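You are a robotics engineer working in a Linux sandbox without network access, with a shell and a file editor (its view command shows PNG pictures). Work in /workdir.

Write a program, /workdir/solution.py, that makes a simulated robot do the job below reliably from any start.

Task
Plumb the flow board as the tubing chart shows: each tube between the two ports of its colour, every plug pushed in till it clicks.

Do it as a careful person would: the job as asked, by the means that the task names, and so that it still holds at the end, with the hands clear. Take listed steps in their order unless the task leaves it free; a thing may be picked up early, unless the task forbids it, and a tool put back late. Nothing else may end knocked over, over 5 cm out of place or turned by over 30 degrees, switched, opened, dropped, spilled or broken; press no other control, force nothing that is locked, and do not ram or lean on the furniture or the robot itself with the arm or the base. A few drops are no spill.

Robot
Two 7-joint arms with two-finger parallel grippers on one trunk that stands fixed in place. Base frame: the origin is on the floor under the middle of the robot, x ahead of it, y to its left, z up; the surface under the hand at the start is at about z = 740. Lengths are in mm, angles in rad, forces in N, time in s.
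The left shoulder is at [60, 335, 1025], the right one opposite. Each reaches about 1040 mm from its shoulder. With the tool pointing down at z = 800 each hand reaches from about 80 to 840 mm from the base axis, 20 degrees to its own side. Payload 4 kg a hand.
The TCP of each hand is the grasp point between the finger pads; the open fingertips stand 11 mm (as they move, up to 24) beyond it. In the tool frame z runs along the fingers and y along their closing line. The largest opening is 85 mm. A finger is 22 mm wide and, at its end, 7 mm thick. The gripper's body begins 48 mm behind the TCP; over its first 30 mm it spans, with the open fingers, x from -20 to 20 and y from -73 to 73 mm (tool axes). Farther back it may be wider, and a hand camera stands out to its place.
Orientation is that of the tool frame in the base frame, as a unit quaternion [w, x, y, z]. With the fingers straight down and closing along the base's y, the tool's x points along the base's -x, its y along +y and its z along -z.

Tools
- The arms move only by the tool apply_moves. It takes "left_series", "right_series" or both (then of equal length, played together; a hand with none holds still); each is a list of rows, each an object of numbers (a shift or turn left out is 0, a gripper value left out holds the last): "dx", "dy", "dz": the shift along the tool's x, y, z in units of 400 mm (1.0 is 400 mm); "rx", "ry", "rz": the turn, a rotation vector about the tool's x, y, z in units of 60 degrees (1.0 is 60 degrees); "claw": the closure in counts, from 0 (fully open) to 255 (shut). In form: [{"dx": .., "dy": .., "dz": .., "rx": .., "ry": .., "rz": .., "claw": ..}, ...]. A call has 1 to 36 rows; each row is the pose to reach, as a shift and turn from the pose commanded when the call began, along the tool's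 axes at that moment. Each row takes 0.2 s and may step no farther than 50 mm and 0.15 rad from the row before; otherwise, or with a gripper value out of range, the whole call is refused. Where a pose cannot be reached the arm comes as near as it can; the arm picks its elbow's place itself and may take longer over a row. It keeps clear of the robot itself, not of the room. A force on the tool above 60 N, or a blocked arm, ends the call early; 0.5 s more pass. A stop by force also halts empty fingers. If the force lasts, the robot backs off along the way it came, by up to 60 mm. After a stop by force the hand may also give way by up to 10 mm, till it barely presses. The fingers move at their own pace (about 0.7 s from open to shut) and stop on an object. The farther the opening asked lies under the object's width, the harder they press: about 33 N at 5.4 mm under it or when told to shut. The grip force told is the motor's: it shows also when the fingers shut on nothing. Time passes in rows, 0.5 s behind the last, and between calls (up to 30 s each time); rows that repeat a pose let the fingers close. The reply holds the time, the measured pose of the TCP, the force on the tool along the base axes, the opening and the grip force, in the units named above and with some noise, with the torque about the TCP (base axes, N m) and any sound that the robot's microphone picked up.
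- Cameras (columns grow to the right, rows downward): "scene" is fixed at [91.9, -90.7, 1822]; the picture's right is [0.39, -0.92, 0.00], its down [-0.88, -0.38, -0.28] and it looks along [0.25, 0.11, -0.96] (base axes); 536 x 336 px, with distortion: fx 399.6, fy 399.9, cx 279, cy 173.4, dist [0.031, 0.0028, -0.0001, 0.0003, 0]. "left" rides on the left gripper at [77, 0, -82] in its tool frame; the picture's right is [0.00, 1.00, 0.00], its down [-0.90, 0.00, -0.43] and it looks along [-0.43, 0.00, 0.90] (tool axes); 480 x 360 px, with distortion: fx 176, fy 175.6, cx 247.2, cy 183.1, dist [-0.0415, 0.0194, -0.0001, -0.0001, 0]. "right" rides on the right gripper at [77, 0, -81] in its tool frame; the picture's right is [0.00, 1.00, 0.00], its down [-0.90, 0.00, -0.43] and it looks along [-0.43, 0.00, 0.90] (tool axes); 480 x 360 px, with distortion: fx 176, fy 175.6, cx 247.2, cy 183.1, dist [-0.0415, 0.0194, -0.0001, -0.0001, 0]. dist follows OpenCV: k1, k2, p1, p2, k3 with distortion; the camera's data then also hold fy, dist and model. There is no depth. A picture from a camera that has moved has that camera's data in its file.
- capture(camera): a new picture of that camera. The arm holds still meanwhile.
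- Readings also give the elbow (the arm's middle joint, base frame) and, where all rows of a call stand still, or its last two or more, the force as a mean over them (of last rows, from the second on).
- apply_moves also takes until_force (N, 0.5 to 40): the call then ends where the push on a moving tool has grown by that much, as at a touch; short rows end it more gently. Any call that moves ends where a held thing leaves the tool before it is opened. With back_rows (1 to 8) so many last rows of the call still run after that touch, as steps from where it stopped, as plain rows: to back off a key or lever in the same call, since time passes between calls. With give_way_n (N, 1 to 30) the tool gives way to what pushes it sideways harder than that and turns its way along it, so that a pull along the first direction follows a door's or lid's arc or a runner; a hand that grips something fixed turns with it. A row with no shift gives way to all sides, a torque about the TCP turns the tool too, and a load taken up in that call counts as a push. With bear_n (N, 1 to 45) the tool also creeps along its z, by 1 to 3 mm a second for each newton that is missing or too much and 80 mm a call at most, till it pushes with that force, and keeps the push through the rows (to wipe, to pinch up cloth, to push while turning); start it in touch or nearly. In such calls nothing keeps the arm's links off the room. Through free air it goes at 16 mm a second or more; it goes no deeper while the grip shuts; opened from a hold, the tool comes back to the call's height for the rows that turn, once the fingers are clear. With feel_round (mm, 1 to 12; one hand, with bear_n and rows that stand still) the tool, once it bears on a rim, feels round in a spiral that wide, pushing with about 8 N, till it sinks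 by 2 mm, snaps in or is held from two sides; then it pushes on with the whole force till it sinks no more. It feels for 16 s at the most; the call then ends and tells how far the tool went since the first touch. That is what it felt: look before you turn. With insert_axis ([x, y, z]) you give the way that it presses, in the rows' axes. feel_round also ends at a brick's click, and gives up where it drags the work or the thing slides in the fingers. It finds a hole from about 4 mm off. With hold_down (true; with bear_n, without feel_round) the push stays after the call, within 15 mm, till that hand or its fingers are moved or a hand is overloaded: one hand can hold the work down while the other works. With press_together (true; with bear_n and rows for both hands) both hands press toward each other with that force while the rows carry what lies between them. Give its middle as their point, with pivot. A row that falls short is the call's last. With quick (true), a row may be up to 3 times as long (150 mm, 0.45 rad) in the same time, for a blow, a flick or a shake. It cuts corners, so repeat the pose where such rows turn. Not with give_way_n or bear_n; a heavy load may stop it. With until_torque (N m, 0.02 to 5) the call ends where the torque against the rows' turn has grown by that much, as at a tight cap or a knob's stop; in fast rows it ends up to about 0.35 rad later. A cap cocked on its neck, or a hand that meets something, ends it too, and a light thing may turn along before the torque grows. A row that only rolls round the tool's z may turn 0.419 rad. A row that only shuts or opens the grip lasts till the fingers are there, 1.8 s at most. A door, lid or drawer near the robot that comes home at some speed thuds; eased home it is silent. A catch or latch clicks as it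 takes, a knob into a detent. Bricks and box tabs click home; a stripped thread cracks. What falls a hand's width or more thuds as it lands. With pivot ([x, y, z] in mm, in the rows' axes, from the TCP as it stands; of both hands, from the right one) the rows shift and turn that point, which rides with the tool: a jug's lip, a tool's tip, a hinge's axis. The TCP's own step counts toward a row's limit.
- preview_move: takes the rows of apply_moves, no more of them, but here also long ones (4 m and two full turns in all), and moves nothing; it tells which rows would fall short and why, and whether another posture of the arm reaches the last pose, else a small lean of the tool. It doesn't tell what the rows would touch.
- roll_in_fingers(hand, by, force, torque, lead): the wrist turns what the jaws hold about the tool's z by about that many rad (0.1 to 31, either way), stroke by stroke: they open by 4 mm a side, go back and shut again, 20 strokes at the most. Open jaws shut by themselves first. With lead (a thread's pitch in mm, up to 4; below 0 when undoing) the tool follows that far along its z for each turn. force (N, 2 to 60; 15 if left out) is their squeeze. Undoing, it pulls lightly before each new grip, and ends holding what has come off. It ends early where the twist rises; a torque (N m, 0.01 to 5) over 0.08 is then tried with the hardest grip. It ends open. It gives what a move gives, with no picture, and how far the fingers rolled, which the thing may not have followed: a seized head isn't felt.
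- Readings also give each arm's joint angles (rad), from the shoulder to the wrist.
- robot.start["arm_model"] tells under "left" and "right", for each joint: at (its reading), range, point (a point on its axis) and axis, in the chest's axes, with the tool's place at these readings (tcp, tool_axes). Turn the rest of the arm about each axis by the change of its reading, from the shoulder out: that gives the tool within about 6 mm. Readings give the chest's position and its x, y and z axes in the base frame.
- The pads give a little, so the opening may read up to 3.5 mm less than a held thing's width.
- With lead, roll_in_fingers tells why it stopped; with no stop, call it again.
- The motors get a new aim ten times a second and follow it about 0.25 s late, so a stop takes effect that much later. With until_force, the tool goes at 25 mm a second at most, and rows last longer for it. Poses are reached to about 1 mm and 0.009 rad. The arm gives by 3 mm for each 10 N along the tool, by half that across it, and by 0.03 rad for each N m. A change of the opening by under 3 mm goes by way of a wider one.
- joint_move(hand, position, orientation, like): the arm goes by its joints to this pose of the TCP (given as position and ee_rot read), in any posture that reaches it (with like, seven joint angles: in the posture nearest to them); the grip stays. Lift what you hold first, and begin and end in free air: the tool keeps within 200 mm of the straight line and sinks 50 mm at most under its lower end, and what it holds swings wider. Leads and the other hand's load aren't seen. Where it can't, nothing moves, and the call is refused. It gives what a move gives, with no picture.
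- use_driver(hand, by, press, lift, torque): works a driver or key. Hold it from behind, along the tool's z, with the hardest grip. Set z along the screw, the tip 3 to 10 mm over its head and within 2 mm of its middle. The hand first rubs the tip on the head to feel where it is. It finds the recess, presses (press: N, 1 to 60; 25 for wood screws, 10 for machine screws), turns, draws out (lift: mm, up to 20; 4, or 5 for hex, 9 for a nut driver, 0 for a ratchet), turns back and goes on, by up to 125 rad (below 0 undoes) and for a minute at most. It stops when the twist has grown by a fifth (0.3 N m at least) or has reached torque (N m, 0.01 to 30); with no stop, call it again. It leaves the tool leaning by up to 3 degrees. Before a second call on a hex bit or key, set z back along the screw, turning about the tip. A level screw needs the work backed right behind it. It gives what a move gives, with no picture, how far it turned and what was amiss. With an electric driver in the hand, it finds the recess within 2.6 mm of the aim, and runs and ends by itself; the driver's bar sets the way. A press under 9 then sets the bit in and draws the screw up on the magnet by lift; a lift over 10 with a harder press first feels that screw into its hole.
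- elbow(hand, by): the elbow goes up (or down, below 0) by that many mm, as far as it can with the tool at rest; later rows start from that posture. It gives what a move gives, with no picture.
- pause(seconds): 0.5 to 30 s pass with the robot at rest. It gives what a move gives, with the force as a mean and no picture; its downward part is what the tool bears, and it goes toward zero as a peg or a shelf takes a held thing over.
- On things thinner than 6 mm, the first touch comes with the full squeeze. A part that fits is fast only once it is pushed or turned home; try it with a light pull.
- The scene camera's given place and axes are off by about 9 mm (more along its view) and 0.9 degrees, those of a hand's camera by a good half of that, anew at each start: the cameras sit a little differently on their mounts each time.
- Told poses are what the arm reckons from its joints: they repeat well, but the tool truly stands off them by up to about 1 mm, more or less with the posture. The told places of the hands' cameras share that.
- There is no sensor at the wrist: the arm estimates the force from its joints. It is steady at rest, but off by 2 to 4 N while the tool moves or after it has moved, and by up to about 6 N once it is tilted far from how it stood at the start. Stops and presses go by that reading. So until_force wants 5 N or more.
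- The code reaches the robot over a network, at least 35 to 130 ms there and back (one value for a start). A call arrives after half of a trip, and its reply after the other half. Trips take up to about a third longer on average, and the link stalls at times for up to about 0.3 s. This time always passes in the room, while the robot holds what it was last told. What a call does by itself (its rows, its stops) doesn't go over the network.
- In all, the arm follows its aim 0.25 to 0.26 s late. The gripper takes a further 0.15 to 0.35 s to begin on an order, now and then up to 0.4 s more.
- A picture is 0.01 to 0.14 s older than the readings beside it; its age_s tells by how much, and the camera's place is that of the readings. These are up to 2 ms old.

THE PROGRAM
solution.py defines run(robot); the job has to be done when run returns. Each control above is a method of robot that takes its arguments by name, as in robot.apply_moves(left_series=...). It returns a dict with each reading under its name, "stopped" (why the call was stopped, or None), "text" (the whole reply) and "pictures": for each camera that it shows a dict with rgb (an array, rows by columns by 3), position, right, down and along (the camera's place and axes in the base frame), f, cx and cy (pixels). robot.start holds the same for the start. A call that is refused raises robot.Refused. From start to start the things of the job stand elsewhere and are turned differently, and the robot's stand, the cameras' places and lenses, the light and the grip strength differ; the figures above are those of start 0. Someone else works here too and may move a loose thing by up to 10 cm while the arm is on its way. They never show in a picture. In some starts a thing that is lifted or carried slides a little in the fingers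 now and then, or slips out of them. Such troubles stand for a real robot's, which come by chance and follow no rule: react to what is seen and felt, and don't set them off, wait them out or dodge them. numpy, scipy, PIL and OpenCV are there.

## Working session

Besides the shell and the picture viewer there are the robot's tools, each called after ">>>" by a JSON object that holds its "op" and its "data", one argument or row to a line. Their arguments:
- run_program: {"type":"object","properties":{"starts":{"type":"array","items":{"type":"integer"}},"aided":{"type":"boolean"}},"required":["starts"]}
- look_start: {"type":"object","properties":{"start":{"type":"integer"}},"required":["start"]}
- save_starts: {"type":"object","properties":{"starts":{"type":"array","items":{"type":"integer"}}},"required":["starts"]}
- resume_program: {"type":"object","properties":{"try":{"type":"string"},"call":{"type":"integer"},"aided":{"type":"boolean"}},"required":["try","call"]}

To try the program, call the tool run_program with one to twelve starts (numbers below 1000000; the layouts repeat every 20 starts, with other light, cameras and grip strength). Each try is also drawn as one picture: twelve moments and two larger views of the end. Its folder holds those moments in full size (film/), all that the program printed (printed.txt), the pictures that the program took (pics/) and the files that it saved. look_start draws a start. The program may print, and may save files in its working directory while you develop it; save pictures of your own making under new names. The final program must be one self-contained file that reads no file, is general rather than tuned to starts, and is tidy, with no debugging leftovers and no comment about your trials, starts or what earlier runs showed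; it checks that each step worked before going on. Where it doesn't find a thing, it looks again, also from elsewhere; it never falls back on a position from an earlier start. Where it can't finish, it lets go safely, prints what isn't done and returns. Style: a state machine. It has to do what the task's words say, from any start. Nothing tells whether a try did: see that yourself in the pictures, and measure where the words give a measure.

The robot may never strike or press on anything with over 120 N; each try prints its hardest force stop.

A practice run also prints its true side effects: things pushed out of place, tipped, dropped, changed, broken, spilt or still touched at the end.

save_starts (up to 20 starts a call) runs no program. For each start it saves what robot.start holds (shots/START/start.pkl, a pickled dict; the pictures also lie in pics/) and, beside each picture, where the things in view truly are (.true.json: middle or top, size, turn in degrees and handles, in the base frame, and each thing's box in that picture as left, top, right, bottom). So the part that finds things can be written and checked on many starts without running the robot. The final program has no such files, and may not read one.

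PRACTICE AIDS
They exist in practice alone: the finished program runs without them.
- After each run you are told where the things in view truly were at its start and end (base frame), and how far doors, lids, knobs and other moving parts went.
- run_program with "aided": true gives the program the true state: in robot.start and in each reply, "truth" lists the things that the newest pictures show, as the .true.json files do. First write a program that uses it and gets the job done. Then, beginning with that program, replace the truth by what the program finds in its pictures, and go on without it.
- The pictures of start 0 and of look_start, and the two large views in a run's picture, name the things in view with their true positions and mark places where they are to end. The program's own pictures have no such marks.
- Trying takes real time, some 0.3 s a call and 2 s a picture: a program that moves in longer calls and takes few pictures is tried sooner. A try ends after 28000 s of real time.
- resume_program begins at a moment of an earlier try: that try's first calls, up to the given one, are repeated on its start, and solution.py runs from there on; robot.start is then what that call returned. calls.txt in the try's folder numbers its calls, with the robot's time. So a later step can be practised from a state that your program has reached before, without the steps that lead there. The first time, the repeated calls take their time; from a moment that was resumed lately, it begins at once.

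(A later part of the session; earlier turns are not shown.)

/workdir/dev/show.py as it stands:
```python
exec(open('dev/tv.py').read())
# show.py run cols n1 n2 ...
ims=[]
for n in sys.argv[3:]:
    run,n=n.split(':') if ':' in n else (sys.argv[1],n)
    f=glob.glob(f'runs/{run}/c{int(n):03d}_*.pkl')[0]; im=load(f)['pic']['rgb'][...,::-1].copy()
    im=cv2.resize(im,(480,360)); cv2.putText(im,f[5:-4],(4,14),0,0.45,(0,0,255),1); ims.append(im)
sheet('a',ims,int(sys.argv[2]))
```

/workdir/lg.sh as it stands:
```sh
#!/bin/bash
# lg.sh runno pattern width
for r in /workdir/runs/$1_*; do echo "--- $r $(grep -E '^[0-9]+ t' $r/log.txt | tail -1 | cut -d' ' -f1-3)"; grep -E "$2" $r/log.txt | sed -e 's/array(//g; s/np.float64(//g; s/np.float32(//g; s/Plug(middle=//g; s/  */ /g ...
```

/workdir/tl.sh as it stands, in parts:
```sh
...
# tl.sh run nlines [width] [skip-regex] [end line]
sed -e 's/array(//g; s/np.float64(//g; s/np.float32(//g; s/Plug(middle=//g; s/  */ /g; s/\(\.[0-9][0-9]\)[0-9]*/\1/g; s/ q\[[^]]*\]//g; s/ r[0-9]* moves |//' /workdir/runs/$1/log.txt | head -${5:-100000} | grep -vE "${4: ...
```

```bash
cd /workdir && cat dev/hangs.py dev/evhang.py dev/log.py; ./lg.sh 021 "\(yellow\)|\(red\)|\(blue\)|\(green\)|\(black\)" 160
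```

```text
exec(open('dev/tv.py').read())
import re
def hangs(no):
  for run in sorted(glob.glob(f'runs/{no}_*')):
    caps=[]
    for l in open(run+'/log.txt'):
        m=re.search(r'capture (c\d+_\w+)',l)
        if m: caps.append(m.group(1))
        if l.startswith('   # hanging'):
            place=np.array(l[l.rindex('[')+1:l.rindex(']')].split(),float); s=re.search(r'score=\D*(?:64\()?([0-9]\.[0-9]+)',l)
            yield [f'{run}/{c}.pkl' for c in caps[-2:]],place,float(s.group(1)) if s else 0
def low(v): 
    T=[t for t in v.truth if t['name']==v.d['colour']+' tube plug']; t=min(T,key=lambda t:t['centre'][2]); return np.array(t['centre']),t['tilt']
def lcrop(v,col,c,sc=3,r=40):
    c=v.project(c); M=np.array([[sc,0,(r*0.6-c[0])*sc],[0,sc,(r-c[1])*sc]]); size=(int(1.2*r*sc),2*r*sc); L=v.layers(col,170)
    return [cv2.warpAffine(np.clip(x,0,255).astype(np.uint8)[...,::-1].copy(),M,size)[::-1,::-1] for x in(v.rgb,np.dstack([L[...,1],L[...,0],L[...,0]*0])*200+30)]
exec(open('dev/hangs.py').read())
from multiprocessing import Pool
def one(a):
    fs,place,s=a; vs=[pview(f) for f in fs]; col=vs[0].d['colour']
    try: t,tilt=low(vs[1])
    except ValueError: return None
    t0=time.time(); p=find_hanging(vs,col,place) or Plug(place,-UP); return fs[1][5:-4],col,s,p.score,p.distance(t),np.degrees(np.arccos(-p.axis[2]))-tilt,t-place,time.time()-t0
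cv2.setNumThreads(1)
R=[r for r in Pool(2).map(one,[h for no in sys.argv[1:] for h in hangs(no)]) if r]
for c in COLOURS:
    x=np.array([r[2:6] for r in R if r[1]==c]); print(c,len(x),'old',np.percentile(x[:,0],[10,50]),'new',np.percentile(x[:,1],[10,50]),'err',np.median(np.abs(x[:,2:]),axis=0))
print('time',np.mean([r[7] for r in R]))
for r in R:
    if r[3]<0.45 or r[4]>3 or abs(r[5])>5: print(r[0],r[1],'%.2f -> %.2f err %.1f tilt %.0f'%r[2:6],r[6].round())


# ---- dev logging
import pickle as _pk, time as _tm
_LOG=open('log.txt','w'); _T0=_tm.time(); _ST={}; _N=[0]; _CAPS={}
def say(*a):
    with np.printoptions(precision=2,suppress=True,linewidth=200): print('   #',*a,file=_LOG,flush=True)
_call=Rig.call
def _logged(self,control,**kw):
    if not _ST: _ST.update({k:v for k,v in self.robot.start.items() if k!='pictures'})
    _N[0]+=1
    try: rep=_call(self,control,**kw)
    except Setback as e:
        print(_N[0],'REFUSED',e,file=_LOG,flush=True); raise
    _ST.update({k:v for k,v in rep.items() if k!='pictures'})
    head='%d t%.1f r%.0f %s'%(_N[0],_ST['time'],_tm.time()-_T0,control.replace('apply_',''))
    if control=='capture':
        c=kw['camera']; pic=rep['pictures'][c]; h=[x for x in self.hands if x.name==c]
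        name='c%03d_%s'%(_N[0],c)
        d=dict(pic={k:v for k,v in pic.items() if k!='rgb'},png=cv2.imencode('.png',pic['rgb'][...,::-1])[1],state={k:v for k,v in _ST.items() if k!='arm_model'})
        if h: d.update(mount=h[0].mount,gains=h[0].gains,board=h[0].board and (*h[0].board.origin,h[0].board.yaw),plug=h[0].plug and (h[0].plug.middle,h[0].plug.axis))
        j=_JOB[0]; d.update(colour=getattr(j,'colour',None),chart=j.chart and (*j.chart.origin,j.chart.yaw),step=_JOB[1])
        _pk.dump(d,open(name+'.pkl','wb')); print(head,name,file=_LOG,flush=True)
    else:
        hs=[h for h in self.hands if h.name+'_series' in kw or kw.get('hand')==h.name]
        extra=[x for x in rep['text'].split('\n') if not x.startswith(('left_','right_','chest','time','left joints','right joints'))]
        opts={k:v for k,v in kw.items() if k in('until_force','bear_n','feel_round','seconds')}
        print(head,*['| %s %s h%.0f r%.0f l%.0f F%s w%.1f g%.0f q%s'%(h.name[0].upper(),h.position.tolist(),h.heading,h.roll,h.lean,np.round(h.force).astype(int).tolist(),h.width,_ST[h.name+'_grasp_force'],np.round(_ST[h.name+'_joint angles'],1).tolist()) for h in hs],opts or '',extra or '',file=_LOG,flush=True)
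    return rep
Rig.call=_logged
_JOB=[None,None]
def _snap(job):
    def fr(f): return f and (*f.origin,f.yaw)
    def enc(v):
        if isinstance(v,Frame): return ('F',fr(v))
        if isinstance(v,Plug): return ('P',(v.middle,v.axis,v.score))
        if isinstance(v,Hand): return ('H',v.name)
        if isinstance(v,State): return ('S',v.name)
        if isinstance(v,Counter): return ('C',[((k[0],k[1].name) if isinstance(k,tuple) else k,n) for k,n in v.items()])
        if isinstance(v,list): return ('L',[enc(x) for x in v])
        return ('V',v)
    return dict(job={k:enc(v) for k,v in vars(job).items() if k not in('rig','hands')},hands=[{k:enc(v) for k,v in vars(h).items()} for h in job.rig.hands])
def _restore(job,snap):
    def dec(e):
        t,v=e
        return Counter({(k[0],State[k[1]]) if isinstance(k,tuple) else k:n for k,n in v}) if t=='C' else State[v] if t=='S' else Frame(*v) if t=='F' else Plug(*v) if t=='P' else job.rig.hands[v=='right'] if t=='H' else [dec(x) for x in v] if t=='L' else v
    for k,e in snap['job'].items(): setattr(job,k,dec(e))
    for h,d in zip(job.rig.hands,snap['hands']):
        for k,e in d.items(): setattr(h,k,dec(e))
_SNAPS={}
_step=Job.step
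def _lstep(self,state):
    _JOB[:]=self,state.name
    if _RESUME and not _SNAPS:
        import base64
        snap=_pk.loads(base64.b64decode(_RESUME)); _restore(self,snap); state=State[snap['state']]; _N[0]=snap['n']; _JOB[1]=state.name
    _SNAPS[_N[0]]=dict(_snap(self),state=state.name,n=_N[0]); _pk.dump(_SNAPS,open('snaps.pkl','wb'))
    print('==',state.name,getattr(self,'colour',None),'after call',_N[0],file=_LOG,flush=True)
    if _STOP(self,state): return State.DONE
    return _step(self,state)
Job.step=_lstep
_print=print
def print(*a,**k):
    if 'file' not in k: _print('!!',*a,file=_LOG,flush=True)
    _print(*a,**k)
--- /workdir/runs/021_start0 328 t524.7 r740
!! pick_up (red): the plug slipped from the right hand
--- /workdir/runs/021_start1 323 t517.4 r741
--- /workdir/runs/021_start11 319 t524.2 r748
--- /workdir/runs/021_start14 431 t678.1 r901
!! catch (yellow): the hanging plug isn't to be seen
!! catch (yellow): the hanging plug isn't to be seen
!! catch (yellow): the hanging plug isn't to be seen
!! catch (yellow): the hanging plug isn't to be seen
!! catch (yellow): the hanging plug isn't to be seen
!! catch (yellow): the hanging plug isn't to be seen
!! catch (yellow): the hanging plug isn't to be seen
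--- /workdir/runs/021_start16 394 t666.5 r873
!! plug_in (black): the plug didn't click in the port 'waste'
!! plug_in (black): the plug didn't click in the port 'waste'
!! catch (yellow): the hanging plug isn't to be seen
!! catch (yellow): the hanging plug isn't to be seen
!! pick_up (yellow): the right hand didn't arrive: out of reach
!! recover (yellow): the right hand didn't arrive: out of reach
!! catch (yellow): the plug sits askew in the left hand
--- /workdir/runs/021_start2 439 t714.7 r963
!! plug_in (black): the plug slipped from the right hand
!! plug_in (black): the plug didn't click in the port 'waste'
!! plug_in (black): the plug didn't click in the port 'waste'
--- /workdir/runs/021_start3 235 t377.6 r474
!! catch (yellow): the right hand didn't arrive: out of reach
!! catch (yellow): the right hand didn't arrive: out of reach
!! put_down (yellow): the right hand didn't arrive: out of reach
!! catch (yellow): the right hand didn't arrive: out of reach
!! catch (yellow): the right hand didn't arrive: out of reach
!! put_down (yellow): the right hand didn't arrive: out of reach
!! catch (yellow): the right hand didn't arrive: out of reach
--- /workdir/runs/021_start4 412 t661.6 r971
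!! catch (black): the hanging plug isn't to be seen
!! catch (yellow): the hanging plug isn't to be seen
--- /workdir/runs/021_start6 465 t767.1 r903
!! catch (yellow): the hanging plug isn't to be seen
!! catch (yellow): the hanging plug isn't to be seen
!! catch (yellow): the hanging plug isn't to be seen
!! catch (yellow): the hanging plug isn't to be seen
!! catch (yellow): the hanging plug isn't to be seen
!! catch (yellow): the hanging plug isn't to be seen
!! catch (yellow): the hanging plug isn't to be seen
--- /workdir/runs/021_start7 308 t489.6 r691
--- /workdir/runs/021_start8 391 t628.3 r872
!! catch (yellow): the right hand didn't arrive: out of reach
!! catch (yellow): the right hand didn't arrive: out of reach
!! catch (yellow): the hanging plug isn't to be seen
--- /workdir/runs/021_start9 374 t558.3 r790
```

```bash
cd /workdir && cat dev/catches.py; python dev/catches.py 021 | cut -c1-200 | head -150
```

```text
exec(open('dev/tv.py').read())
import re
def catches(no):
  for run in sorted(glob.glob(f'runs/{no}_*')):
    L=open(run+'/log.txt').read().split('\n'); caps=[]
    for i,l in enumerate(L):
        m=re.search(r'capture (c\d+_\w+)',l)
        if m: caps.append(m.group(1))
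        if l.startswith('   # now'):
            nums=[np.array(eval(x)) for x in re.findall(r'array\((\[.*?\])\)',l)]
            nxt=[re.search(r'capture (c\d+_\w+)',x) for x in L[i:i+6]]; nxt=[x.group(1) for x in nxt if x]
            yield run,[f'{run}/{c}.pkl' for c in caps[-3:]+nxt[:1]],nums,any('# held' in x for x in L[i:i+4])
def low(v): 
    T=[t for t in v.truth if t['name']==v.d['colour']+' tube plug']; t=min(T,key=lambda t:t['centre'][2]); return np.array(t['centre']),t['tilt']
if len(sys.argv)>1:
  for run,fs,(m,a,m2,a2),held in catches(sys.argv[1]):
    vs=[pview(f) for f in fs]; t=[low(v) for v in vs]
    print(run[14:],fs[2].split('/')[-1][:6],vs[0].d['colour'][:3],m.round(),a,'err',(m-t[1][0]).round(1),'tilt',t[1][1],'%.0f'%np.degrees(np.arccos(-a[2])),'sw %.0f push %.0f/%.0f'%(np.linalg.norm(t[1][0]-t[0][0]),np.linalg.norm(t[2][0]-t[1][0]),np.linalg.norm(m2-m)),*(['close',t[3][0]-t[2][0],t[3][1]] if held else []))
0 c061_r bla [376.  54. 970.] [-0.03  0.1  -0.99] err [ 1.2 -0.6  1.2] tilt 7 8 sw 0 push 0/1 close [1. 0. 0.] 7
0 c112_r gre [377.  51. 972.] [-0.03  0.08 -1.  ] err [ 1.4 -0.6  0.9] tilt 7 0 sw 0 push 0/0 close [1. 0. 0.] 6
0 c166_l blu [378. -54. 967.] [-0.04 -0.11 -0.99] err [-1.5 -1.2  0.7] tilt 6 8 sw 0 push 0/0 close [-1.  0.  0.] 6
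0 c218_l yel [381. -52. 992.] [-0.   -0.02 -1.  ] err [-0.6 -4.   0.4] tilt 2 0 sw 3 push 0/4 close [ 1.  0. -1.] 2
0 c292_l red [393. -45. 970.] [ 0.02 -0.09 -1.  ] err [-0.8 -0.5  0.5] tilt 5 0 sw 0 push 0/1 close [ 0.  0. -1.] 4
1 c058_r bla [419.  45. 967.] [ 0.05  0.08 -1.  ] err [-0.3 -0.4 -0.1] tilt 6 0 sw 0 push 0/0 close [0. 0. 0.] 6
1 c075_l bla [389. -57. 980.] [ 0.21 -0.24 -0.95] err [-1.5  0.7  1.8] tilt 16 18 sw 1 push 0/3 close [-2.  0.  0.] 16
1 c128_r gre [401.  41. 969.] [-0.04  0.06 -1.  ] err [-0.8 -0.1  0.3] tilt 5 0 sw 0 push 0/0 close [0. 1. 0.] 4
1 c182_l blu [426. -41. 978.] [-0.26  0.38 -0.89] err [-0.7  1.6  1.8] tilt 28 27 sw 0 push 0/1 close [-1.  0.  0.] 28
1 c235_l yel [412. -50. 991.] [-0.02 -0.05 -1.  ] err [-0.2 -0.2  2. ] tilt 4 0 sw 2 push 0/1 close [0. 0. 1.] 4
1 c287_l red [406. -50. 977.] [-0.06  0.02 -1.  ] err [-1.2  1.   1. ] tilt 4 0 sw 0 push 0/2 close [-1.  0.  0.] 4
11 c062_r bla [382.  50. 972.] [-0.03  0.08 -1.  ] err [-0.   0.2  0. ] tilt 6 0 sw 0 push 0/0 close [0. 0. 0.] 7
11 c116_r gre [377.  44. 974.] [-0.04  0.05 -1.  ] err [ 0.1 -0.   0.4] tilt 5 0 sw 0 push 0/2 close [1. 0. 0.] 5
11 c172_l blu [393. -45. 974.] [ 0.02 -0.06 -1.  ] err [-1.2 -0.5 -0.4] tilt 4 0 sw 0 push 0/1 close [-1.  0.  0.] 4
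11 c229_l yel [381. -50. 992.] [-0.05 -0.05 -1.  ] err [-0.7  1.1 -0.3] tilt 3 0 sw 0 push 0/1 close [-1.  1.  0.] 4
11 c282_l red [375. -47. 970.] [-0.03 -0.11 -0.99] err [-1.4  0.7  0. ] tilt 5 8 sw 0 push 0/0 close [-1.  0.  0.] 5
14 c062_r bla [374.  53. 969.] [-0.02  0.08 -1.  ] err [-0.1  1.3 -0.5] tilt 7 0 sw 0 push 0/1 close [0. 0. 0.] 6
14 c116_r gre [392.  44. 969.] [ 0.03  0.08 -1.  ] err [-0.3  0.9 -0.5] tilt 4 0 sw 0 push 0/0 close [0. 0. 0.] 4
14 c167_l blu [385. -51. 969.] [-0.04 -0.13 -0.99] err [ 0.8 -0.9  0.7] tilt 5 8 sw 0 push 0/1 close [0. 0. 0.] 5
16 c060_r bla [433.  37. 951.] [ 0.03  0.12 -0.99] err [-0.2  0.8  0.4] tilt 7 8 sw 0 push 0/1 close [-1.  0.  0.] 7
16 c140_l bla [431. -45. 981.] [ 0.18 -0.45 -0.88] err [ 0.5  0.9 -0.6] tilt 18 28 sw 0 push 0/2 close [ 0. -1. -1.] 21
16 c195_r gre [423.  54. 970.] [-0.04  0.09 -1.  ] err [-0.1  0.1  0.8] tilt 7 0 sw 0 push 0/1 close [0. 0. 0.] 7
16 c247_l blu [428. -53. 969.] [-0.04 -0.07 -1.  ] err [ 1.1 -0.1 -0.3] tilt 6 0 sw 0 push 0/1 close [2. 0. 0.] 6
16 c391_l yel [ 412.  -57. 1011.] [-0.04 -0.75 -0.66] err [1.4 0.8 0.2] tilt 49 49 sw 0 push 0/3 close [ 1. -1.  0.] 50
2 c060_r bla [421.  54. 970.] [-0.03  0.09 -1.  ] err [-1.2 -0.2  0.8] tilt 7 0 sw 0 push 0/1 close [-2.  0.  0.] 7
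2 c078_r bla [428.  63. 940.] [-0.01  0.08 -1.  ] err [-1.9  0.3 -0.3] tilt 2 0 sw 0 push 1/2 close [-1.  0.  0.] 2
2 c159_l bla [451. -55. 985.] [-0.41 -0.33 -0.85] err [-0.2  1.7  0.4] tilt 33 32 sw 0 push 0/2 close [0. 0. 0.] 32
2 c215_r gre [421.  53. 968.] [-0.03  0.11 -0.99] err [-1.  -0.4  0.3] tilt 7 8 sw 0 push 0/0 close [-1.  0.  0.] 7
2 c272_l blu [424. -39. 971.] [-0.05 -0.08 -1.  ] err [0.1 0.6 0.6] tilt 5 0 sw 0 push 0/0 close [0. 0. 0.] 5
2 c330_l yel [431. -46. 992.] [-0.02 -0.07 -1.  ] err [1.  0.6 0.5] tilt 3 0 sw 0 push 0/1 close [ 1. -1.  0.] 3
2 c386_l red [439. -44. 976.] [ 0.09  0.03 -1.  ] err [0.8 0.8 1. ] tilt 5 0 sw 0 push 0/0 close [1. 0. 1.] 6
2 c403_r red [402.  66. 984.] [ 0.27  0.09 -0.96] err [-1.1 -0.2  0.2] tilt 16 16 sw 0 push 0/1 close [0. 0. 0.] 16
3 c059_r bla [376.  49. 970.] [-0.04  0.08 -1.  ] err [-0.5  0.3 -0.5] tilt 7 0 sw 0 push 0/0 close [0. 0. 0.] 7
3 c113_r gre [377.  40. 969.] [-0.01  0.03 -1.  ] err [ 0.3 -0.7 -0.2] tilt 5 0 sw 0 push 0/1 close [0. 0. 0.] 4
3 c166_l blu [411. -66. 990.] [ 0.08 -0.08 -0.99] err [-0.4  0.6 -0.2] tilt 5 8 sw 0 push 0/1 close [-1.  0. -1.] 6
4 c061_r bla [396.  46. 970.] [-0.05  0.13 -0.99] err [-0.   0.9 -0.4] tilt 7 8 sw 0 push 0/17
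4 c072_r bla [396.  46. 970.] [-0.03  0.08 -1.  ] err [ 0.1  0.7 -0.3] tilt 7 0 sw 0 push 0/1 close [1. 1. 0.] 7
4 c124_l bla [411. -55. 977.] [ 0.18 -0.09 -0.98] err [-0.1 -1.   0.4] tilt 9 11 sw 0 push 0/1 close [ 1. -1.  0.] 10
4 c179_r gre [397.  57. 969.] [-0.02  0.12 -0.99] err [1.1 0.5 0.3] tilt 7 8 sw 0 push 0/1 close [1. 0. 0.] 7
4 c234_l blu [403. -55. 967.] [-0.04 -0.08 -1.  ] err [-0.  -1.7  1.1] tilt 5 0 sw 0 push 0/2 close [0. 0. 0.] 5
4 c320_l yel [408. -44. 987.] [-0.   -0.04 -1.  ] err [ 0.2 -0.2  0.2] tilt 2 0 sw 0 push 1/1 close [1. 0. 0.] 2
4 c376_l red [400. -42. 972.] [-0.07 -0.05 -1.  ] err [ 0.  -0.9  0.4] tilt 5 0 sw 0 push 0/1 close [0. 0. 0.] 5
6 c060_r bla [384.  51. 969.] [-0.04  0.1  -0.99] err [ 0.7  0.4 -0.6] tilt 7 8 sw 0 push 0/1 close [1. 0. 0.] 6
6 c116_r gre [382.  54. 969.] [-0.03  0.13 -0.99] err [0.8 1.  0.1] tilt 7 8 sw 0 push 0/0 close [1. 0. 0.] 6
6 c170_l blu [402. -56. 967.] [ 0.02 -0.09 -1.  ] err [ 0.8 -1.8 -0.7] tilt 6 0 sw 0 push 0/1 close [0. 0. 0.] 6
6 c235_l yel [393. -44. 987.] [-0.01 -0.02 -1.  ] err [ 0.5 -0.7 -0.2] tilt 2 0 sw 0 push 0/1 close [0. 0. 0.] 2
7 c060_r bla [416.  45. 971.] [-0.05  0.05 -1.  ] err [ 0.5 -1.   0. ] tilt 7 0 sw 0 push 0/0 close [1. 0. 0.] 6
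7 c115_r gre [437.  52. 974.] [ 0.03  0.07 -1.  ] err [ 0.8 -1.5  1. ] tilt 5 0 sw 0 push 0/2 close [1. 0. 0.] 5
7 c167_l blu [423. -53. 968.] [-0.19 -0.09 -0.98] err [-0.8  0.3  0.2] tilt 12 11 sw 0 push 0/0 close [0. 1. 0.] 12
7 c220_l yel [426. -51. 993.] [-0.01 -0.07 -1.  ] err [-0.5  0.2  0.2] tilt 4 0 sw 0 push 0/0 close [-1.  0.  0.] 4
7 c272_l red [436. -54. 970.] [ 0.01 -0.12 -0.99] err [-1.   0.4 -0. ] tilt 6 8 sw 0 push 0/1 close [-1.  0.  0.] 6
8 c067_r bla [377.  45. 971.] [-0.06  0.07 -1.  ] err [ 0.8  0.  -0.1] tilt 6 0 sw 0 push 0/0 close [2. 0. 0.] 5
8 c121_r gre [375.  42. 971.] [-0.02  0.07 -1.  ] err [0.3 0.4 0.7] tilt 5 0 sw 0 push 0/1 close [1. 1. 1.] 4
8 c173_l blu [382. -45. 968.] [-0.04 -0.06 -1.  ] err [ 0.5 -1.4  0.3] tilt 5 0 sw 0 push 0/1 close [1. 0. 0.] 5
8 c190_r blu [399.  56. 978.] [-0.09  0.26 -0.96] err [ 0.8 -0.   0.7] tilt 16 16 sw 0 push 0/2 close [1. 0. 0.] 16
8 c303_l yel [ 419.  -77. 1003.] [-0.03 -0.04 -1.  ] err [ 0.6 -1.8  0.7] tilt 4 0 sw 0 push 0/1 close [0. 0. 0.] 4
8 c355_l red [376. -54. 969.] [-0.03 -0.08 -1.  ] err [ 0.4 -1.3  0.3] tilt 6 0 sw 0 push 0/0 close [0. 0. 0.] 6
9 c058_r bla [383.  51. 970.] [-0.05  0.11 -0.99] err [0.7 0.  0.1] tilt 6 8 sw 0 push 0/0 close [1. 0. 0.] 6
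9 c110_r gre [381.  40. 969.] [-0.04  0.03 -1.  ] err [ 1.  -1.6  0.1] tilt 6 0 sw 0 push 0/1 close [2. 0. 0.] 5
9 c127_l gre [413. -54. 979.] [-0.09 -0.25 -0.96] err [-0.1  0.5  0.5] tilt 16 16 sw 0 push 0/2 close [-1.  0.  0.] 16
9 c180_l blu [384. -40. 970.] [-0.07 -0.1  -0.99] err [-0.4  0.5  0.5] tilt 5 8 sw 0 push 0/1 close [0. 0. 0.] 5
9 c246_l yel [389. -38. 993.] [-0.    0.05 -1.  ] err [-3.1  6.9  1.8] tilt 3 0 sw 0 push 0/7
9 c267_l yel [391. -45. 991.] [ 0.04 -0.05 -1.  ] err [-0.5  0.3 -0. ] tilt 3 0 sw 0 push 0/1 close [-1.  0.  0.] 3
9 c284_r yel [ 404.   50. 1005.] [ 0.02  0.1  -0.99] err [ 0.7 -1.   0.2] tilt 8 8 sw 0 push 0/3 close [0. 0. 0.] 8
9 c338_l red [381. -54. 968.] [-0.06 -0.11 -0.99] err [-0.1 -0.   1. ] tilt 7 8 sw 0 push 0/1 close [-1.  0.  0.] 8
```

```bash
cd /workdir && grep -n -A32 "== PICK_UP yellow" runs/021_start3/log.txt | sed -e 's/array(//g; s/np.float64(//g; s/np.float32(//g; s/Plug(middle=//g; s/  */ /g; s/\(\.[0-9][0-9]\)[0-9]*/\1/g' | grep -v choices | cut -c1-330 | head -50
```

```text
312:== PICK_UP yellow after call 194
313-195 t318.5 r399 moves | L [334.4, 181.2, 1070.1] h-0 r-0 l-0 F[0, -2, 1] w30.4 g0 q[1.0, -0.0, 0.5, 1.8, 0.0, 1.4, -0.5] | R [333.6, -398.0, 1070.9] h0 r-0 l0 F[2, -1, -1] w29.5 g0 q[-0.2, -0.1, 0.0, 1.8, 0.0, 1.4, 0.2] 
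314-196 t320.8 r401 joint_move | L [334.5, 181.1, 1070.0] h-0 r-0 l-0 F[0, -2, 1] w30.4 g0 q[1.0, -0.0, 0.5, 1.8, 0.0, 1.4, -0.5] 
315-197 t322.5 r403 moves | L [333.4, 181.5, 1070.3] h-0 r-0 l-0 F[1, -1, 2] w85.3 g0 q[1.0, -0.0, 0.5, 1.8, 0.0, 1.4, -0.5] | R [334.1, -398.3, 1069.9] h0 r0 l-0 F[2, 0, 1] w85.3 g0 q[-0.2, -0.1, 0.0, 1.8, 0.0, 1.4, 0.2] 
316-198 t322.5 r404 capture c198_left
317-199 t322.5 r405 capture c199_right
321-200 t327.4 r411 moves | R [483.2, -182.5, 917.5] h-70 r0 l0 F[2, -4, -1] w60.3 g0 q[0.3, 0.5, -0.0, 1.7, 0.0, 1.0, -1.6] 
322-201 t327.4 r412 capture c201_right
324-202 t327.4 r414 preview_move | R [483.2, -182.5, 917.5] h-70 r0 l0 F[2, -4, -1] w60.3 g0 q[0.3, 0.5, -0.0, 1.7, 0.0, 1.0, -1.6] ['every row is in reach']
325-203 t333.6 r420 moves | R [482.0, -199.3, 823.4] h82 r0 l-46 F[0, -4, 0] w60.3 g0 q[-0.3, 0.8, -0.1, 2.0, 2.0, -0.8, -0.5] 
326-204 t334.6 r422 moves | R [482.2, -200.7, 819.0] h88 r-0 l-48 F[1, -5, 2] w60.3 g0 q[-0.3, 0.8, -0.1, 1.9, 2.1, -0.9, -0.5] 
327-205 t334.6 r423 capture c205_right
328- # fit [ 482.7 , -181.86, 745.86]), axis=[ 0.02, 1. , -0.01]), score=0.78)) (1, -48) 0
329- # propped [ 482.68, -181.56, 744.86]), axis=[0.02, 1. , 0.03]), score=0.79))
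330-206 t336.7 r425 moves | R [481.8, -198.9, 795.1] h89 r0 l-48 F[-1, -3, -1] w23.2 g0 q[-0.3, 0.9, -0.1, 1.9, 2.1, -0.9, -0.5] 
331-207 t338.5 r426 moves | R [483.3, -199.1, 764.1] h89 r0 l-48 F[1, -4, 2] w23.2 g0 q[-0.3, 0.9, -0.1, 1.9, 2.1, -0.9, -0.4] {'until_force': 10} 
332-208 t339.9 r428 moves | R [483.2, -199.0, 764.3] h88 r-0 l-48 F[1, -4, 0] w13.6 g34 q[-0.3, 0.9, -0.1, 1.9, 2.1, -0.9, -0.4] 
333- # held [-1.41, -0. , 24.27]), axis=[ 0.66, -0. , 0.75]), score=0.0) True
334-209 t344.1 r437 moves | R [483.3, -230.8, 1087.9] h89 r0 l-0 F[3, 0, -1] w13.6 g34 q[0.4, 0.3, 0.2, 1.4, 3.1, -1.5, -1.8] 
335-210 t344.1 r438 capture c210_right
336- # 176.0
337-== CATCH yellow after call 210
338-211 t348.1 r443 moves | R [426.3, -231.0, 1185.3] h-13 r-0 l8 F[4, -2, 1] w13.6 g34 q[1.0, 0.5, 1.5, 1.1, 2.6, -2.1, -3.1] ['right hand out of reach, approached as far as the arm can: row 16 (row 16: joint 6, 7 at its end (1 is at the shoulder); short by 4.0 mm and 0.05 rad)']
339-!! catch (yellow): the right hand didn't arrive: out of reach
340-== RECOVER yellow after call 211
341-212 t348.9 r445 moves | L [333.8, 181.7, 1070.2] h-0 r-0 l-0 F[0, 2, 2] w85.3 g0 q[1.0, -0.0, 0.5, 1.8, 0.0, 1.4, -0.5] 
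342-213 t349.8 r447 moves | L [333.8, 181.7, 1070.2] h0 r0 l-0 F[-1, 0, 1] w85.3 g0 q[1.0, -0.0, 0.5, 1.8, 0.0, 1.4, -0.5] 
343-214 t352.1 r449 joint_move | L [333.7, 181.7, 1070.2] h0 r0 l-0 F[0, -1, 2] w85.3 g0 q[1.0, -0.0, 0.5, 1.8, 0.0, 1.4, -0.5] 
344-== CATCH yellow after call 214
```

```bash
cd /workdir && grep -n -A200 "== PICK_UP yellow" runs/021_start16/log.txt | sed -e 's/array(//g; s/np.float64(//g; s/np.float32(//g; s/Plug(middle=//g; s/  */ /g; s/\(\.[0-9][0-9]\)[0-9]*/\1/g' | grep -vE "choices|stirred|pause|capture" | cut -c1-260 | head -110
```

```text
444:== PICK_UP yellow after call 275
445-276 t479.8 r668 moves | L [455.2, 180.4, 1070.9] h-0 r0 l0 F[0, 0, -1] w30.4 g0 q[0.6, 0.3, 0.3, 1.5, -0.1, 1.4, -0.3] | R [454.4, -398.2, 1070.4] h-0 r-0 l-0 F[-1, 0, -1] w29.5 g0 q[-0.3, 0.2, -0.1, 1.5, 0.0, 1.4, 0.1] 
446-277 t481.5 r670 moves | L [455.3, 180.4, 1070.2] h-0 r0 l0 F[-1, 0, -1] w85.2 g0 q[0.6, 0.3, 0.3, 1.5, -0.1, 1.4, -0.3] | R [455.7, -399.7, 1070.0] h0 r0 l0 F[-2, -1, 0] w85.2 g0 q[-0.3, 0.2, -0.1, 1.5, 0.0, 1.4, 0.2] 
453-280 t486.7 r676 moves | R [635.4, -528.9, 918.1] h-70 r0 l-0 F[-1, 0, -2] w60.4 g0 q[-0.3, 0.8, 0.2, 1.0, -0.1, 1.3, -0.8] 
456-282 t486.7 r678 preview_move | R [635.4, -528.9, 918.1] h-70 r0 l-0 F[-1, 0, -2] w60.4 g0 q[-0.3, 0.8, 0.2, 1.0, -0.1, 1.3, -0.8] ['every row is in reach']
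457-283 t489.8 r679 moves | R [644.3, -513.2, 819.3] h-80 r-0 l-48 F[0, -3, 1] w60.4 g0 q[0.5, 1.1, 0.8, 1.5, 0.3, 0.7, -1.7] 
459- # fit [ 648.28, -532.35, 745.61]), axis=[ 0.18, -0.98, 0.02]), score=0.69)) (1, -48) 0
460- # propped [ 648.32, -532.63, 747.02]), axis=[ 0.16, -0.93, 0.32]), score=0.63))
461-285 t492.1 r682 moves | R [645.3, -515.3, 794.6] h-80 r-0 l-48 F[1, -2, 1] w23.2 g0 q[0.5, 1.1, 0.8, 1.5, 0.3, 0.6, -1.7] 
462-286 t493.9 r683 moves | R [644.9, -515.2, 765.2] h-80 r0 l-48 F[2, -2, 0] w23.2 g0 q[0.5, 1.2, 0.8, 1.5, 0.3, 0.6, -1.8] {'until_force': 10} 
463-287 t495.3 r684 moves | R [645.1, -515.1, 765.4] h-80 r0 l-48 F[1, -2, 1] w13.7 g33 q[0.5, 1.2, 0.8, 1.5, 0.3, 0.6, -1.8] 
464- # held [-1.48, -0. , 25.04]), axis=[ 0.69, -0. , 0.73]), score=0.0) True
465-288 t499.6 r691 moves | R [564.1, -462.2, 1086.8] h-80 r0 l-0 F[-1, 0, -2] w13.7 g32 q[-0.0, 0.5, 0.4, 1.1, -0.2, 1.6, -1.0] 
467- # 176.0
468-== CATCH yellow after call 289
469-290 t504.9 r700 moves | R [430.0, -114.8, 1263.6] h-90 r-0 l16 F[0, 0, -2] w13.7 g32 q[0.4, 0.3, 0.2, 0.9, -0.3, 1.9, -2.0] 
470-291 t505.9 r702 moves | R [430.2, -100.3, 1262.7] h-90 r-0 l16 F[-2, 0, -2] w13.7 g32 q[0.5, 0.3, 0.2, 0.9, -0.3, 1.9, -2.0] 
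471-292 t509.6 r706 moves | L [476.0, 15.4, 993.1] h55 r0 l40 F[-1, 0, 0] w85.2 g0 q[0.4, 0.7, 0.3, 1.3, -0.8, 1.5, -1.0] 
476-296 t513.5 r711 moves | L [409.6, 27.5, 993.0] h105 r-0 l40 F[0, 0, -1] w85.2 g0 q[0.7, 0.2, 0.4, 2.1, -1.1, 0.7, -1.4] 
478- # hanging [424.92, -54.66, 992.71]), axis=[-0.23, 0.65, -0.73]), score=0.19)) [430. -50. 975.]
479-298 t517.4 r715 moves | L [486.0, -3.0, 1010.1] h40 r0 l40 F[0, 2, -1] w85.2 g0 q[0.4, 0.8, 0.2, 1.0, -0.7, 1.8, -0.9] 
484-302 t521.3 r720 moves | L [427.7, 24.6, 1010.7] h88 r0 l40 F[0, -1, -2] w85.2 g0 q[0.6, 0.3, 0.4, 1.9, -1.0, 1.1, -1.2] 
486- # hanging [425.5 , -49.83, 989.43]), axis=[-0.06, -0.88, -0.48]), score=0.18)) [424.92 -54.66 992.71]
487-304 t523.9 r724 moves | L [452.9, 26.1, 1007.4] h70 r0 l40 F[1, 1, -2] w85.2 g0 q[0.5, 0.5, 0.4, 1.6, -0.9, 1.4, -1.1] 
492-308 t527.6 r729 moves | L [391.9, 22.5, 1008.1] h115 r-0 l40 F[1, 0, -1] w85.2 g0 q[0.8, 0.1, 0.4, 2.2, -1.0, 0.5, -1.6] 
494- # hanging [427.22, -51.79, 991.51]), axis=[ 0.23, -0.68, -0.69]), score=0.16)) [425.5 -49.83 989.43]
495-!! catch (yellow): the hanging plug isn't to be seen
496-== RECOVER yellow after call 309
497-310 t528.8 r730 moves | L [392.1, 22.5, 1007.9] h115 r-0 l40 F[1, 0, -1] w85.2 g0 q[0.8, 0.1, 0.4, 2.2, -1.0, 0.5, -1.6] 
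498-311 t530.8 r732 moves | L [364.3, 120.4, 1164.0] h115 r-0 l40 F[0, -1, -3] w85.2 g0 q[0.7, -0.3, 0.4, 1.9, -0.5, 1.0, -2.1] 
499-312 t535.0 r736 moves | L [455.5, 181.3, 1069.9] h-0 r0 l0 F[0, 0, 0] w85.2 g0 q[0.7, 0.3, 0.5, 1.5, -0.1, 1.4, -0.2] 
500-313 t537.1 r738 joint_move | L [455.3, 180.8, 1069.7] h0 r-0 l-0 F[2, -1, -1] w85.2 g0 q[0.4, 0.3, 0.0, 1.5, -0.0, 1.4, -0.4] 
501-== CATCH yellow after call 313
502-314 t538.7 r740 moves | R [429.5, -100.3, 1262.6] h-90 r0 l16 F[-1, 0, -1] w13.7 g32 q[0.5, 0.3, 0.2, 0.9, -0.3, 1.9, -2.0] 
503-315 t542.3 r744 moves | L [475.9, 15.6, 993.1] h55 r0 l40 F[-1, 1, -2] w85.2 g0 q[0.3, 0.7, 0.0, 1.3, -0.7, 1.5, -1.1] 
508-319 t546.2 r748 moves | L [409.1, 27.0, 993.0] h105 r0 l40 F[1, 0, -2] w85.2 g0 q[0.4, 0.2, 0.1, 2.1, -1.0, 0.7, -1.4] 
510- # hanging [424.89, -44.97, 989.46]), axis=[ 0.1 , -0.67, -0.74]), score=0.18)) [430. -50. 975.]
511-321 t550.0 r752 moves | L [485.7, 6.6, 1008.3] h40 r-0 l40 F[-1, -1, -2] w85.2 g0 q[0.3, 0.8, -0.0, 1.0, -0.6, 1.7, -1.0] 
516-325 t554.0 r757 moves | L [427.7, 34.8, 1007.2] h88 r1 l40 F[1, 0, -2] w85.2 g0 q[0.3, 0.3, 0.1, 1.9, -0.9, 1.0, -1.3] 
518- # hanging [424.33, -50.48, 989.88]), axis=[ 0. , -0.66, -0.75]), score=0.11)) [424.89 -44.97 989.46]
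519-327 t556.5 r759 moves | L [452.0, 30.0, 1008.2] h70 r-0 l40 F[0, 0, -2] w85.2 g0 q[0.3, 0.5, 0.1, 1.6, -0.8, 1.3, -1.1] 
524-331 t560.5 r764 moves | L [391.3, 27.7, 1007.8] h115 r0 l40 F[1, 0, -2] w85.2 g0 q[0.5, 0.1, 0.0, 2.2, -1.0, 0.5, -1.7] 
526- # hanging [427.05, -51.33, 991.44]), axis=[ 0.25, -0.68, -0.69]), score=0.13)) [424.89 -44.97 989.46]
527-!! catch (yellow): the hanging plug isn't to be seen
528-== RECOVER yellow after call 332
529-333 t561.8 r766 moves | L [391.4, 28.0, 1007.7] h115 r0 l40 F[1, 0, -2] w85.2 g0 q[0.5, 0.1, 0.0, 2.2, -1.0, 0.5, -1.7] 
530-334 t563.8 r767 moves | L [364.1, 126.3, 1163.8] h115 r0 l40 F[0, 0, -2] w85.2 g0 q[0.4, -0.2, 0.2, 1.9, -0.6, 1.1, -2.0] 
531-335 t568.0 r771 moves | L [456.0, 180.7, 1070.3] h0 r-0 l0 F[0, -1, -1] w85.2 g0 q[0.4, 0.3, 0.1, 1.5, -0.0, 1.4, -0.3] 
532-== PUT_DOWN yellow after call 335
533-336 t573.1 r776 moves | R [455.1, -406.2, 1068.9] h-90 r0 l0 F[-1, -1, -2] w13.7 g32 q[0.1, 0.2, 0.4, 1.5, -0.1, 1.4, -1.3] 
534-337 t576.5 r782 moves | R [454.6, -538.3, 794.8] h-90 r-0 l-0 F[0, 0, -2] w13.7 g33 q[-0.3, 0.7, 0.3, 1.8, -0.3, 0.7, -0.8] 
535-338 t577.9 r783 moves | R [454.6, -538.2, 795.0] h-90 r-0 l-0 F[0, 0, -2] w29.5 g0 q[-0.3, 0.7, 0.3, 1.8, -0.3, 0.7, -0.8] 
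536-339 t580.0 r785 moves | R [455.0, -579.2, 975.6] h-90 r0 l-0 F[-1, 0, -2] w29.5 g0 q[-0.3, 0.4, 0.4, 1.5, -0.2, 1.2, -0.8] 
537-340 t583.2 r786 moves | R [456.2, -399.1, 1070.3] h0 r0 l0 F[-2, -1, -2] w29.5 g0 q[-0.2, 0.2, 0.0, 1.5, -0.0, 1.4, 0.2] 
538-== CHOOSE_TUBE yellow after call 340
539:== PICK_UP yellow after call 340
540-341 t584.2 r787 moves | L [454.6, 180.4, 1069.6] h0 r-0 l-0 F[1, 0, -1] w85.2 g0 q[0.4, 0.3, 0.1, 1.5, -0.0, 1.4, -0.3] | R [455.2, -398.7, 1069.8] h-0 r0 l0 F[-1, 0, -2] w29.5 g0 q[-0.2, 0.2, 0.0, 1.5, -0.0, 1.4, 0.2] 
541-342 t585.9 r787 moves | L [455.5, 180.7, 1069.9] h-0 r0 l0 F[0, 0, -2] w85.2 g0 q[0.4, 0.3, 0.1, 1.5, -0.0, 1.4, -0.3] | R [455.7, -400.3, 1070.1] h0 r0 l0 F[-1, -1, -2] w85.2 g0 q[-0.2, 0.2, 0.0, 1.5, -0.0, 1.4, 0.2] 
547-345 t590.4 r792 moves | R [429.4, -521.8, 917.4] h-70 r0 l-0 F[-2, 0, 0] w60.4 g0 q[-0.3, 0.4, 0.3, 1.8, -0.1, 0.9, -0.6] 
550-347 t590.4 r793 preview_move | R [429.4, -521.8, 917.4] h-70 r0 l-0 F[-2, 0, 0] w60.4 g0 q[-0.3, 0.4, 0.3, 1.8, -0.1, 0.9, -0.6] ['every row is in reach']
551-348 t595.3 r795 moves | R [443.8, -520.2, 819.9] h-174 r0 l-48 F[-1, 0, 0] w60.4 g0 q[0.1, 1.2, 0.8, 1.1, -0.3, 1.8, -2.4] 
553- # fit [ 420.72, -522.42, 746.52]), axis=[-0.99, -0.14, -0.01]), score=0.40)) (1, -48) 0
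554- # propped [ 429.96, -521.05, 745.25]), axis=[ 0.98, 0.18, -0.05]), score=0.60))
555-350 t599.5 r799 moves | R [424.6, -521.9, 805.7] h-273 r-1 l-48 F[-2, 2, -2] w23.2 g0 q[-0.3, 1.3, 1.2, 1.5, -1.2, 2.0, -3.1] ['right hand out of reach, approached as far as the arm can: row 14 (row 14: joint 6, 7 at its end (1 is at the shoulder); short b
556-!! pick_up (yellow): the right hand didn't arrive: out of reach
557-== RECOVER yellow after call 350
558-351 t600.5 r799 moves | L [455.5, 180.8, 1070.0] h-0 r0 l0 F[2, 1, 0] w85.2 g0 q[0.4, 0.3, 0.1, 1.5, -0.0, 1.4, -0.3] 
559-352 t601.5 r800 moves | L [455.3, 180.9, 1069.9] h0 r-0 l-0 F[2, 1, -1] w85.2 g0 q[0.4, 0.3, 0.1, 1.5, -0.0, 1.4, -0.3] 
560-353 t602.8 r800 moves | R [424.6, -521.8, 805.8] h-273 r-1 l-48 F[-2, 2, -3] w30.4 g0 q[-0.3, 1.3, 1.2, 1.5, -1.2, 2.0, -3.1] 
561-354 t603.6 r801 moves | R [423.7, -527.3, 811.0] h-273 r-1 l-48 F[-2, 3, -2] w30.4 g0 q[-0.3, 1.3, 1.2, 1.5, -1.2, 2.1, -3.1] ['right hand out of reach, approached as far as the arm can: row 1 (row 1: joint 6, 7 at its end (1 is at the shoulder); short by 
562-355 t604.4 r801 moves | R [421.3, -526.9, 829.0] h-273 r-1 l-48 F[-2, 2, -2] w30.4 g0 q[-0.3, 1.3, 1.2, 1.5, -1.2, 2.1, -3.1] ['right hand out of reach, approached as far as the arm can: row 1 (row 1: joint 6, 7 at its end (1 is at the shoulder); short by 
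563-!! recover (yellow): the right hand didn't arrive: out of reach
564-== RECOVER yellow after call 355
565-356 t605.3 r801 moves | L [455.4, 180.9, 1070.0] h0 r-0 l-0 F[1, 1, -1] w85.2 g0 q[0.4, 0.3, 0.1, 1.5, -0.0, 1.4, -0.3] 
566-357 t606.5 r802 joint_move | L [455.5, 180.7, 1070.0] h0 r0 l-0 F[1, 1, 0] w85.2 g0 q[0.3, 0.3, -0.0, 1.5, 0.0, 1.4, -0.4] 
567-358 t607.5 r802 moves | L [455.5, 180.9, 1070.0] h0 r-0 l0 F[1, 0, 0] w85.2 g0 q[0.3, 0.3, -0.0, 1.5, -0.0, 1.4, -0.4] 
568-359 t608.3 r803 moves | R [421.3, -527.1, 829.0] h-273 r-1 l-48 F[-1, 3, -2] w30.4 g0 q[-0.3, 1.3, 1.2, 1.5, -1.2, 2.1, -3.1] 
569-360 t609.2 r803 moves | R [419.6, -532.5, 834.3] h-273 r-2 l-48 F[-1, 2, -3] w30.4 g0 q[-0.3, 1.2, 1.2, 1.5, -1.2, 2.1, -3.1] ['right hand out of reach, approached as far as the arm can: row 1 (row 1: joint 6, 7 at its end (1 is at the shoulder); short by 
570-361 t619.3 r808 joint_move | R [455.4, -399.4, 1069.9] h-360 r0 l-0 F[0, 0, -1] w30.4 g0 q[-0.1, 0.2, 0.1, 1.5, -0.0, 1.4, 0.2] 
571-362 t620.3 r808 moves | R [455.5, -399.5, 1069.7] h0 r0 l-0 F[0, 0, -2] w30.4 g0 q[-0.1, 0.2, 0.1, 1.5, -0.0, 1.4, 0.2] 
572-== CHOOSE_TUBE yellow after call 362
573:== PICK_UP yellow after call 362
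574-363 t621.4 r808 moves | L [455.3, 180.3, 1070.2] h-0 r0 l0 F[2, 0, 0] w85.2 g0 q[0.3, 0.3, -0.0, 1.5, 0.0, 1.4, -0.4] | R [454.5, -398.5, 1071.1] h-0 r-0 l-0 F[0, 0, -1] w30.4 g0 q[-0.1, 0.2, 0.1, 1.5, -0.0, 1.4, 0.2] 
575-364 t623.1 r809 moves | L [455.8, 181.4, 1070.1] h0 r0 l-0 F[1, 0, -1] w85.2 g0 q[0.3, 0.3, -0.0, 1.5, 0.0, 1.4, -0.4] | R [455.8, -399.4, 1068.9] h0 r0 l0 F[0, 0, -1] w85.2 g0 q[-0.1, 0.2, 0.1, 1.5, -0.0, 1.4, 0.2] 
581-367 t627.5 r814 moves | R [474.9, -381.8, 917.3] h-70 r-0 l-0 F[-1, 0, 0] w60.4 g0 q[0.0, 0.4, 0.2, 1.8, -0.1, 0.9, -1.0] 
584-369 t627.5 r817 preview_move | R [474.9, -381.8, 917.3] h-70 r-0 l-0 F[-1, 0, 0] w60.4 g0 q[0.0, 0.4, 0.2, 1.8, -0.1, 0.9, -1.0] ['every row is in reach']
585-370 t630.9 r819 moves | R [465.8, -364.5, 819.8] h-60 r0 l-48 F[1, -2, 1] w60.4 g0 q[1.2, 1.0, 1.0, 2.3, 0.5, 0.2, -2.1] 
587- # fit [ 475.21, -381.78, 747.93]), axis=[ 0.49, -0.87, -0. ]), score=0.47)) (1, -48) 0
588- # propped [ 475.21, -381.9 , 749.01]), axis=[ 0.32, -0.63, 0.71]), score=0.60))
589-372 t633.2 r825 moves | R [466.8, -367.7, 795.9] h-61 r-0 l-48 F[0, -2, 1] w23.2 g0 q[1.1, 1.0, 0.9, 2.3, 0.5, 0.1, -2.1] 
590-373 t635.1 r829 moves | R [467.3, -365.8, 765.9] h-61 r-0 l-48 F[1, -2, 1] w23.2 g0 q[1.1, 1.1, 0.9, 2.2, 0.4, 0.1, -2.1] {'until_force': 10} 
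591-374 t636.6 r831 moves | R [466.9, -365.7, 766.0] h-61 r-0 l-48 F[2, -2, 1] w13.9 g32 q[1.1, 1.1, 0.9, 2.2, 0.4, 0.1, -2.1] 
592- # held [-1.53, 0. , 25.53]), axis=[ 0.66, -0. , 0.75]), score=0.0) True
593-375 t640.8 r843 moves | R [450.4, -339.3, 1088.3] h-61 r-0 l0 F[-1, 0, -1] w13.9 g33 q[0.5, 0.2, 0.6, 1.5, -0.1, 1.5, -0.9] 
595- # 176.0
596-== CATCH yellow after call 376
597-377 t645.8 r850 moves | R [431.6, -100.0, 1263.3] h-90 r0 l15 F[-2, 1, -1] w13.9 g32 q[0.7, 0.3, 0.6, 0.9, -0.4, 1.9, -1.9] 
598-378 t649.4 r854 moves | L [475.3, 15.0, 993.5] h55 r-0 l40 F[0, 0, -1] w85.2 g0 q[0.3, 0.7, 0.0, 1.3, -0.7, 1.5, -1.0] 
603-382 t653.3 r859 moves | L [408.9, 26.8, 993.0] h105 r0 l40 F[0, 0, -2] w85.2 g0 q[0.4, 0.2, 0.1, 2.1, -1.0, 0.7, -1.4] 
605- # hanging [ 411.27, -55.41, 1007.43]), axis=[ 0.05, -0.89, -0.44]), score=0.24)) [430. -50. 975.]
606-384 t657.2 r863 moves | L [472.5, -3.8, 1025.3] h40 r0 l40 F[0, 1, -2] w85.2 g0 q[0.3, 0.8, -0.0, 1.0, -0.6, 1.7, -1.0] 
611-388 t661.1 r867 moves | L [414.6, 25.5, 1025.4] h88 r-0 l40 F[0, -1, -1] w85.2 g0 q[0.3, 0.3, 0.1, 1.9, -0.9, 1.0, -1.3] 
613- # hanging [ 412.39, -57.17, 1011.17]), axis=[-0.04, -0.75, -0.66]), score=0.52)) [ 411.27 -55.41 1007.43]
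614-390 t663.7 r869 moves | L [413.1, -41.0, 1023.0] h85 r-2 l65 F[0, 1, -1] w45.1 g0 q[0.2, 0.5, -0.0, 2.0, -1.4, 1.1, -0.7] 
616- # now [ 412.39, -57.17, 1011.17]), axis=[-0.04, -0.75, -0.66]), score=0.52)) [ 411.77, -60.51, 1011.12]), axis=[ 0.01, -0.73, -0.69]), score=0.85)) 0.96 3.40
617-392 t665.1 r871 moves | L [413.1, -41.1, 1023.1] h85 r-2 l65 F[0, 1, -1] w26.4 g0 q[0.2, 0.5, -0.0, 2.0, -1.4, 1.1, -0.7] 
618-393 t666.5 r872 moves | L [413.1, -41.1, 1023.1] h85 r-2 l65 F[0, 1, -1] w13.7 g33 q[0.2, 0.5, -0.0, 2.0, -1.4, 1.1, -0.7] 
619- # held [ 4.01, -0. , 20.49]), axis=[0.25, 0. , 0.97]), score=0.0) False
621- # 176.0
622-!! catch (yellow): the plug sits askew in the left hand
```

```bash
cd /workdir && ls runs/021_start16/c2[89]* runs/021_start16/c3[0-9]*| tr '\n' ' '; python dev/show.py 021_start16 3 284 289 295 297 303 389
```

```text
runs/021_start16/c281_right.pkl runs/021_start16/c284_right.pkl runs/021_start16/c289_right.pkl runs/021_start16/c293_left.pkl runs/021_start16/c295_left.pkl runs/021_start16/c297_left.pkl runs/021_start16/c299_left.pkl runs/021_start16/c301_left.pkl runs/021_start16/c303_left.pkl runs/021_start16/c305_left.pkl runs/021_start16/c307_left.pkl runs/021_start16/c309_left.pkl runs/021_start16/c316_left.pkl runs/021_start16/c318_left.pkl runs/021_start16/c320_left.pkl runs/021_start16/c322_left.pkl runs/021_start16/c324_left.pkl runs/021_start16/c326_left.pkl runs/021_start16/c328_left.pkl runs/021_start16/c330_left.pkl runs/021_start16/c332_left.pkl runs/021_start16/c343_left.pkl runs/021_start16/c344_right.pkl runs/021_start16/c346_right.pkl runs/021_start16/c349_right.pkl runs/021_start16/c365_left.pkl runs/021_start16/c366_right.pkl runs/021_start16/c368_right.pkl runs/021_start16/c371_right.pkl runs/021_start16/c376_right.pkl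 runs/021_start16/c379_left.pkl runs/021_start16/c381_left.pkl runs/021_start16/c383_left.pkl runs/021_start16/c385_left.pkl runs/021_start16/c387_left.pkl runs/021_start16/c389_left.pkl runs/021_start16/c391_left.pkl runs/021_start16/c394_left.pkl 
```

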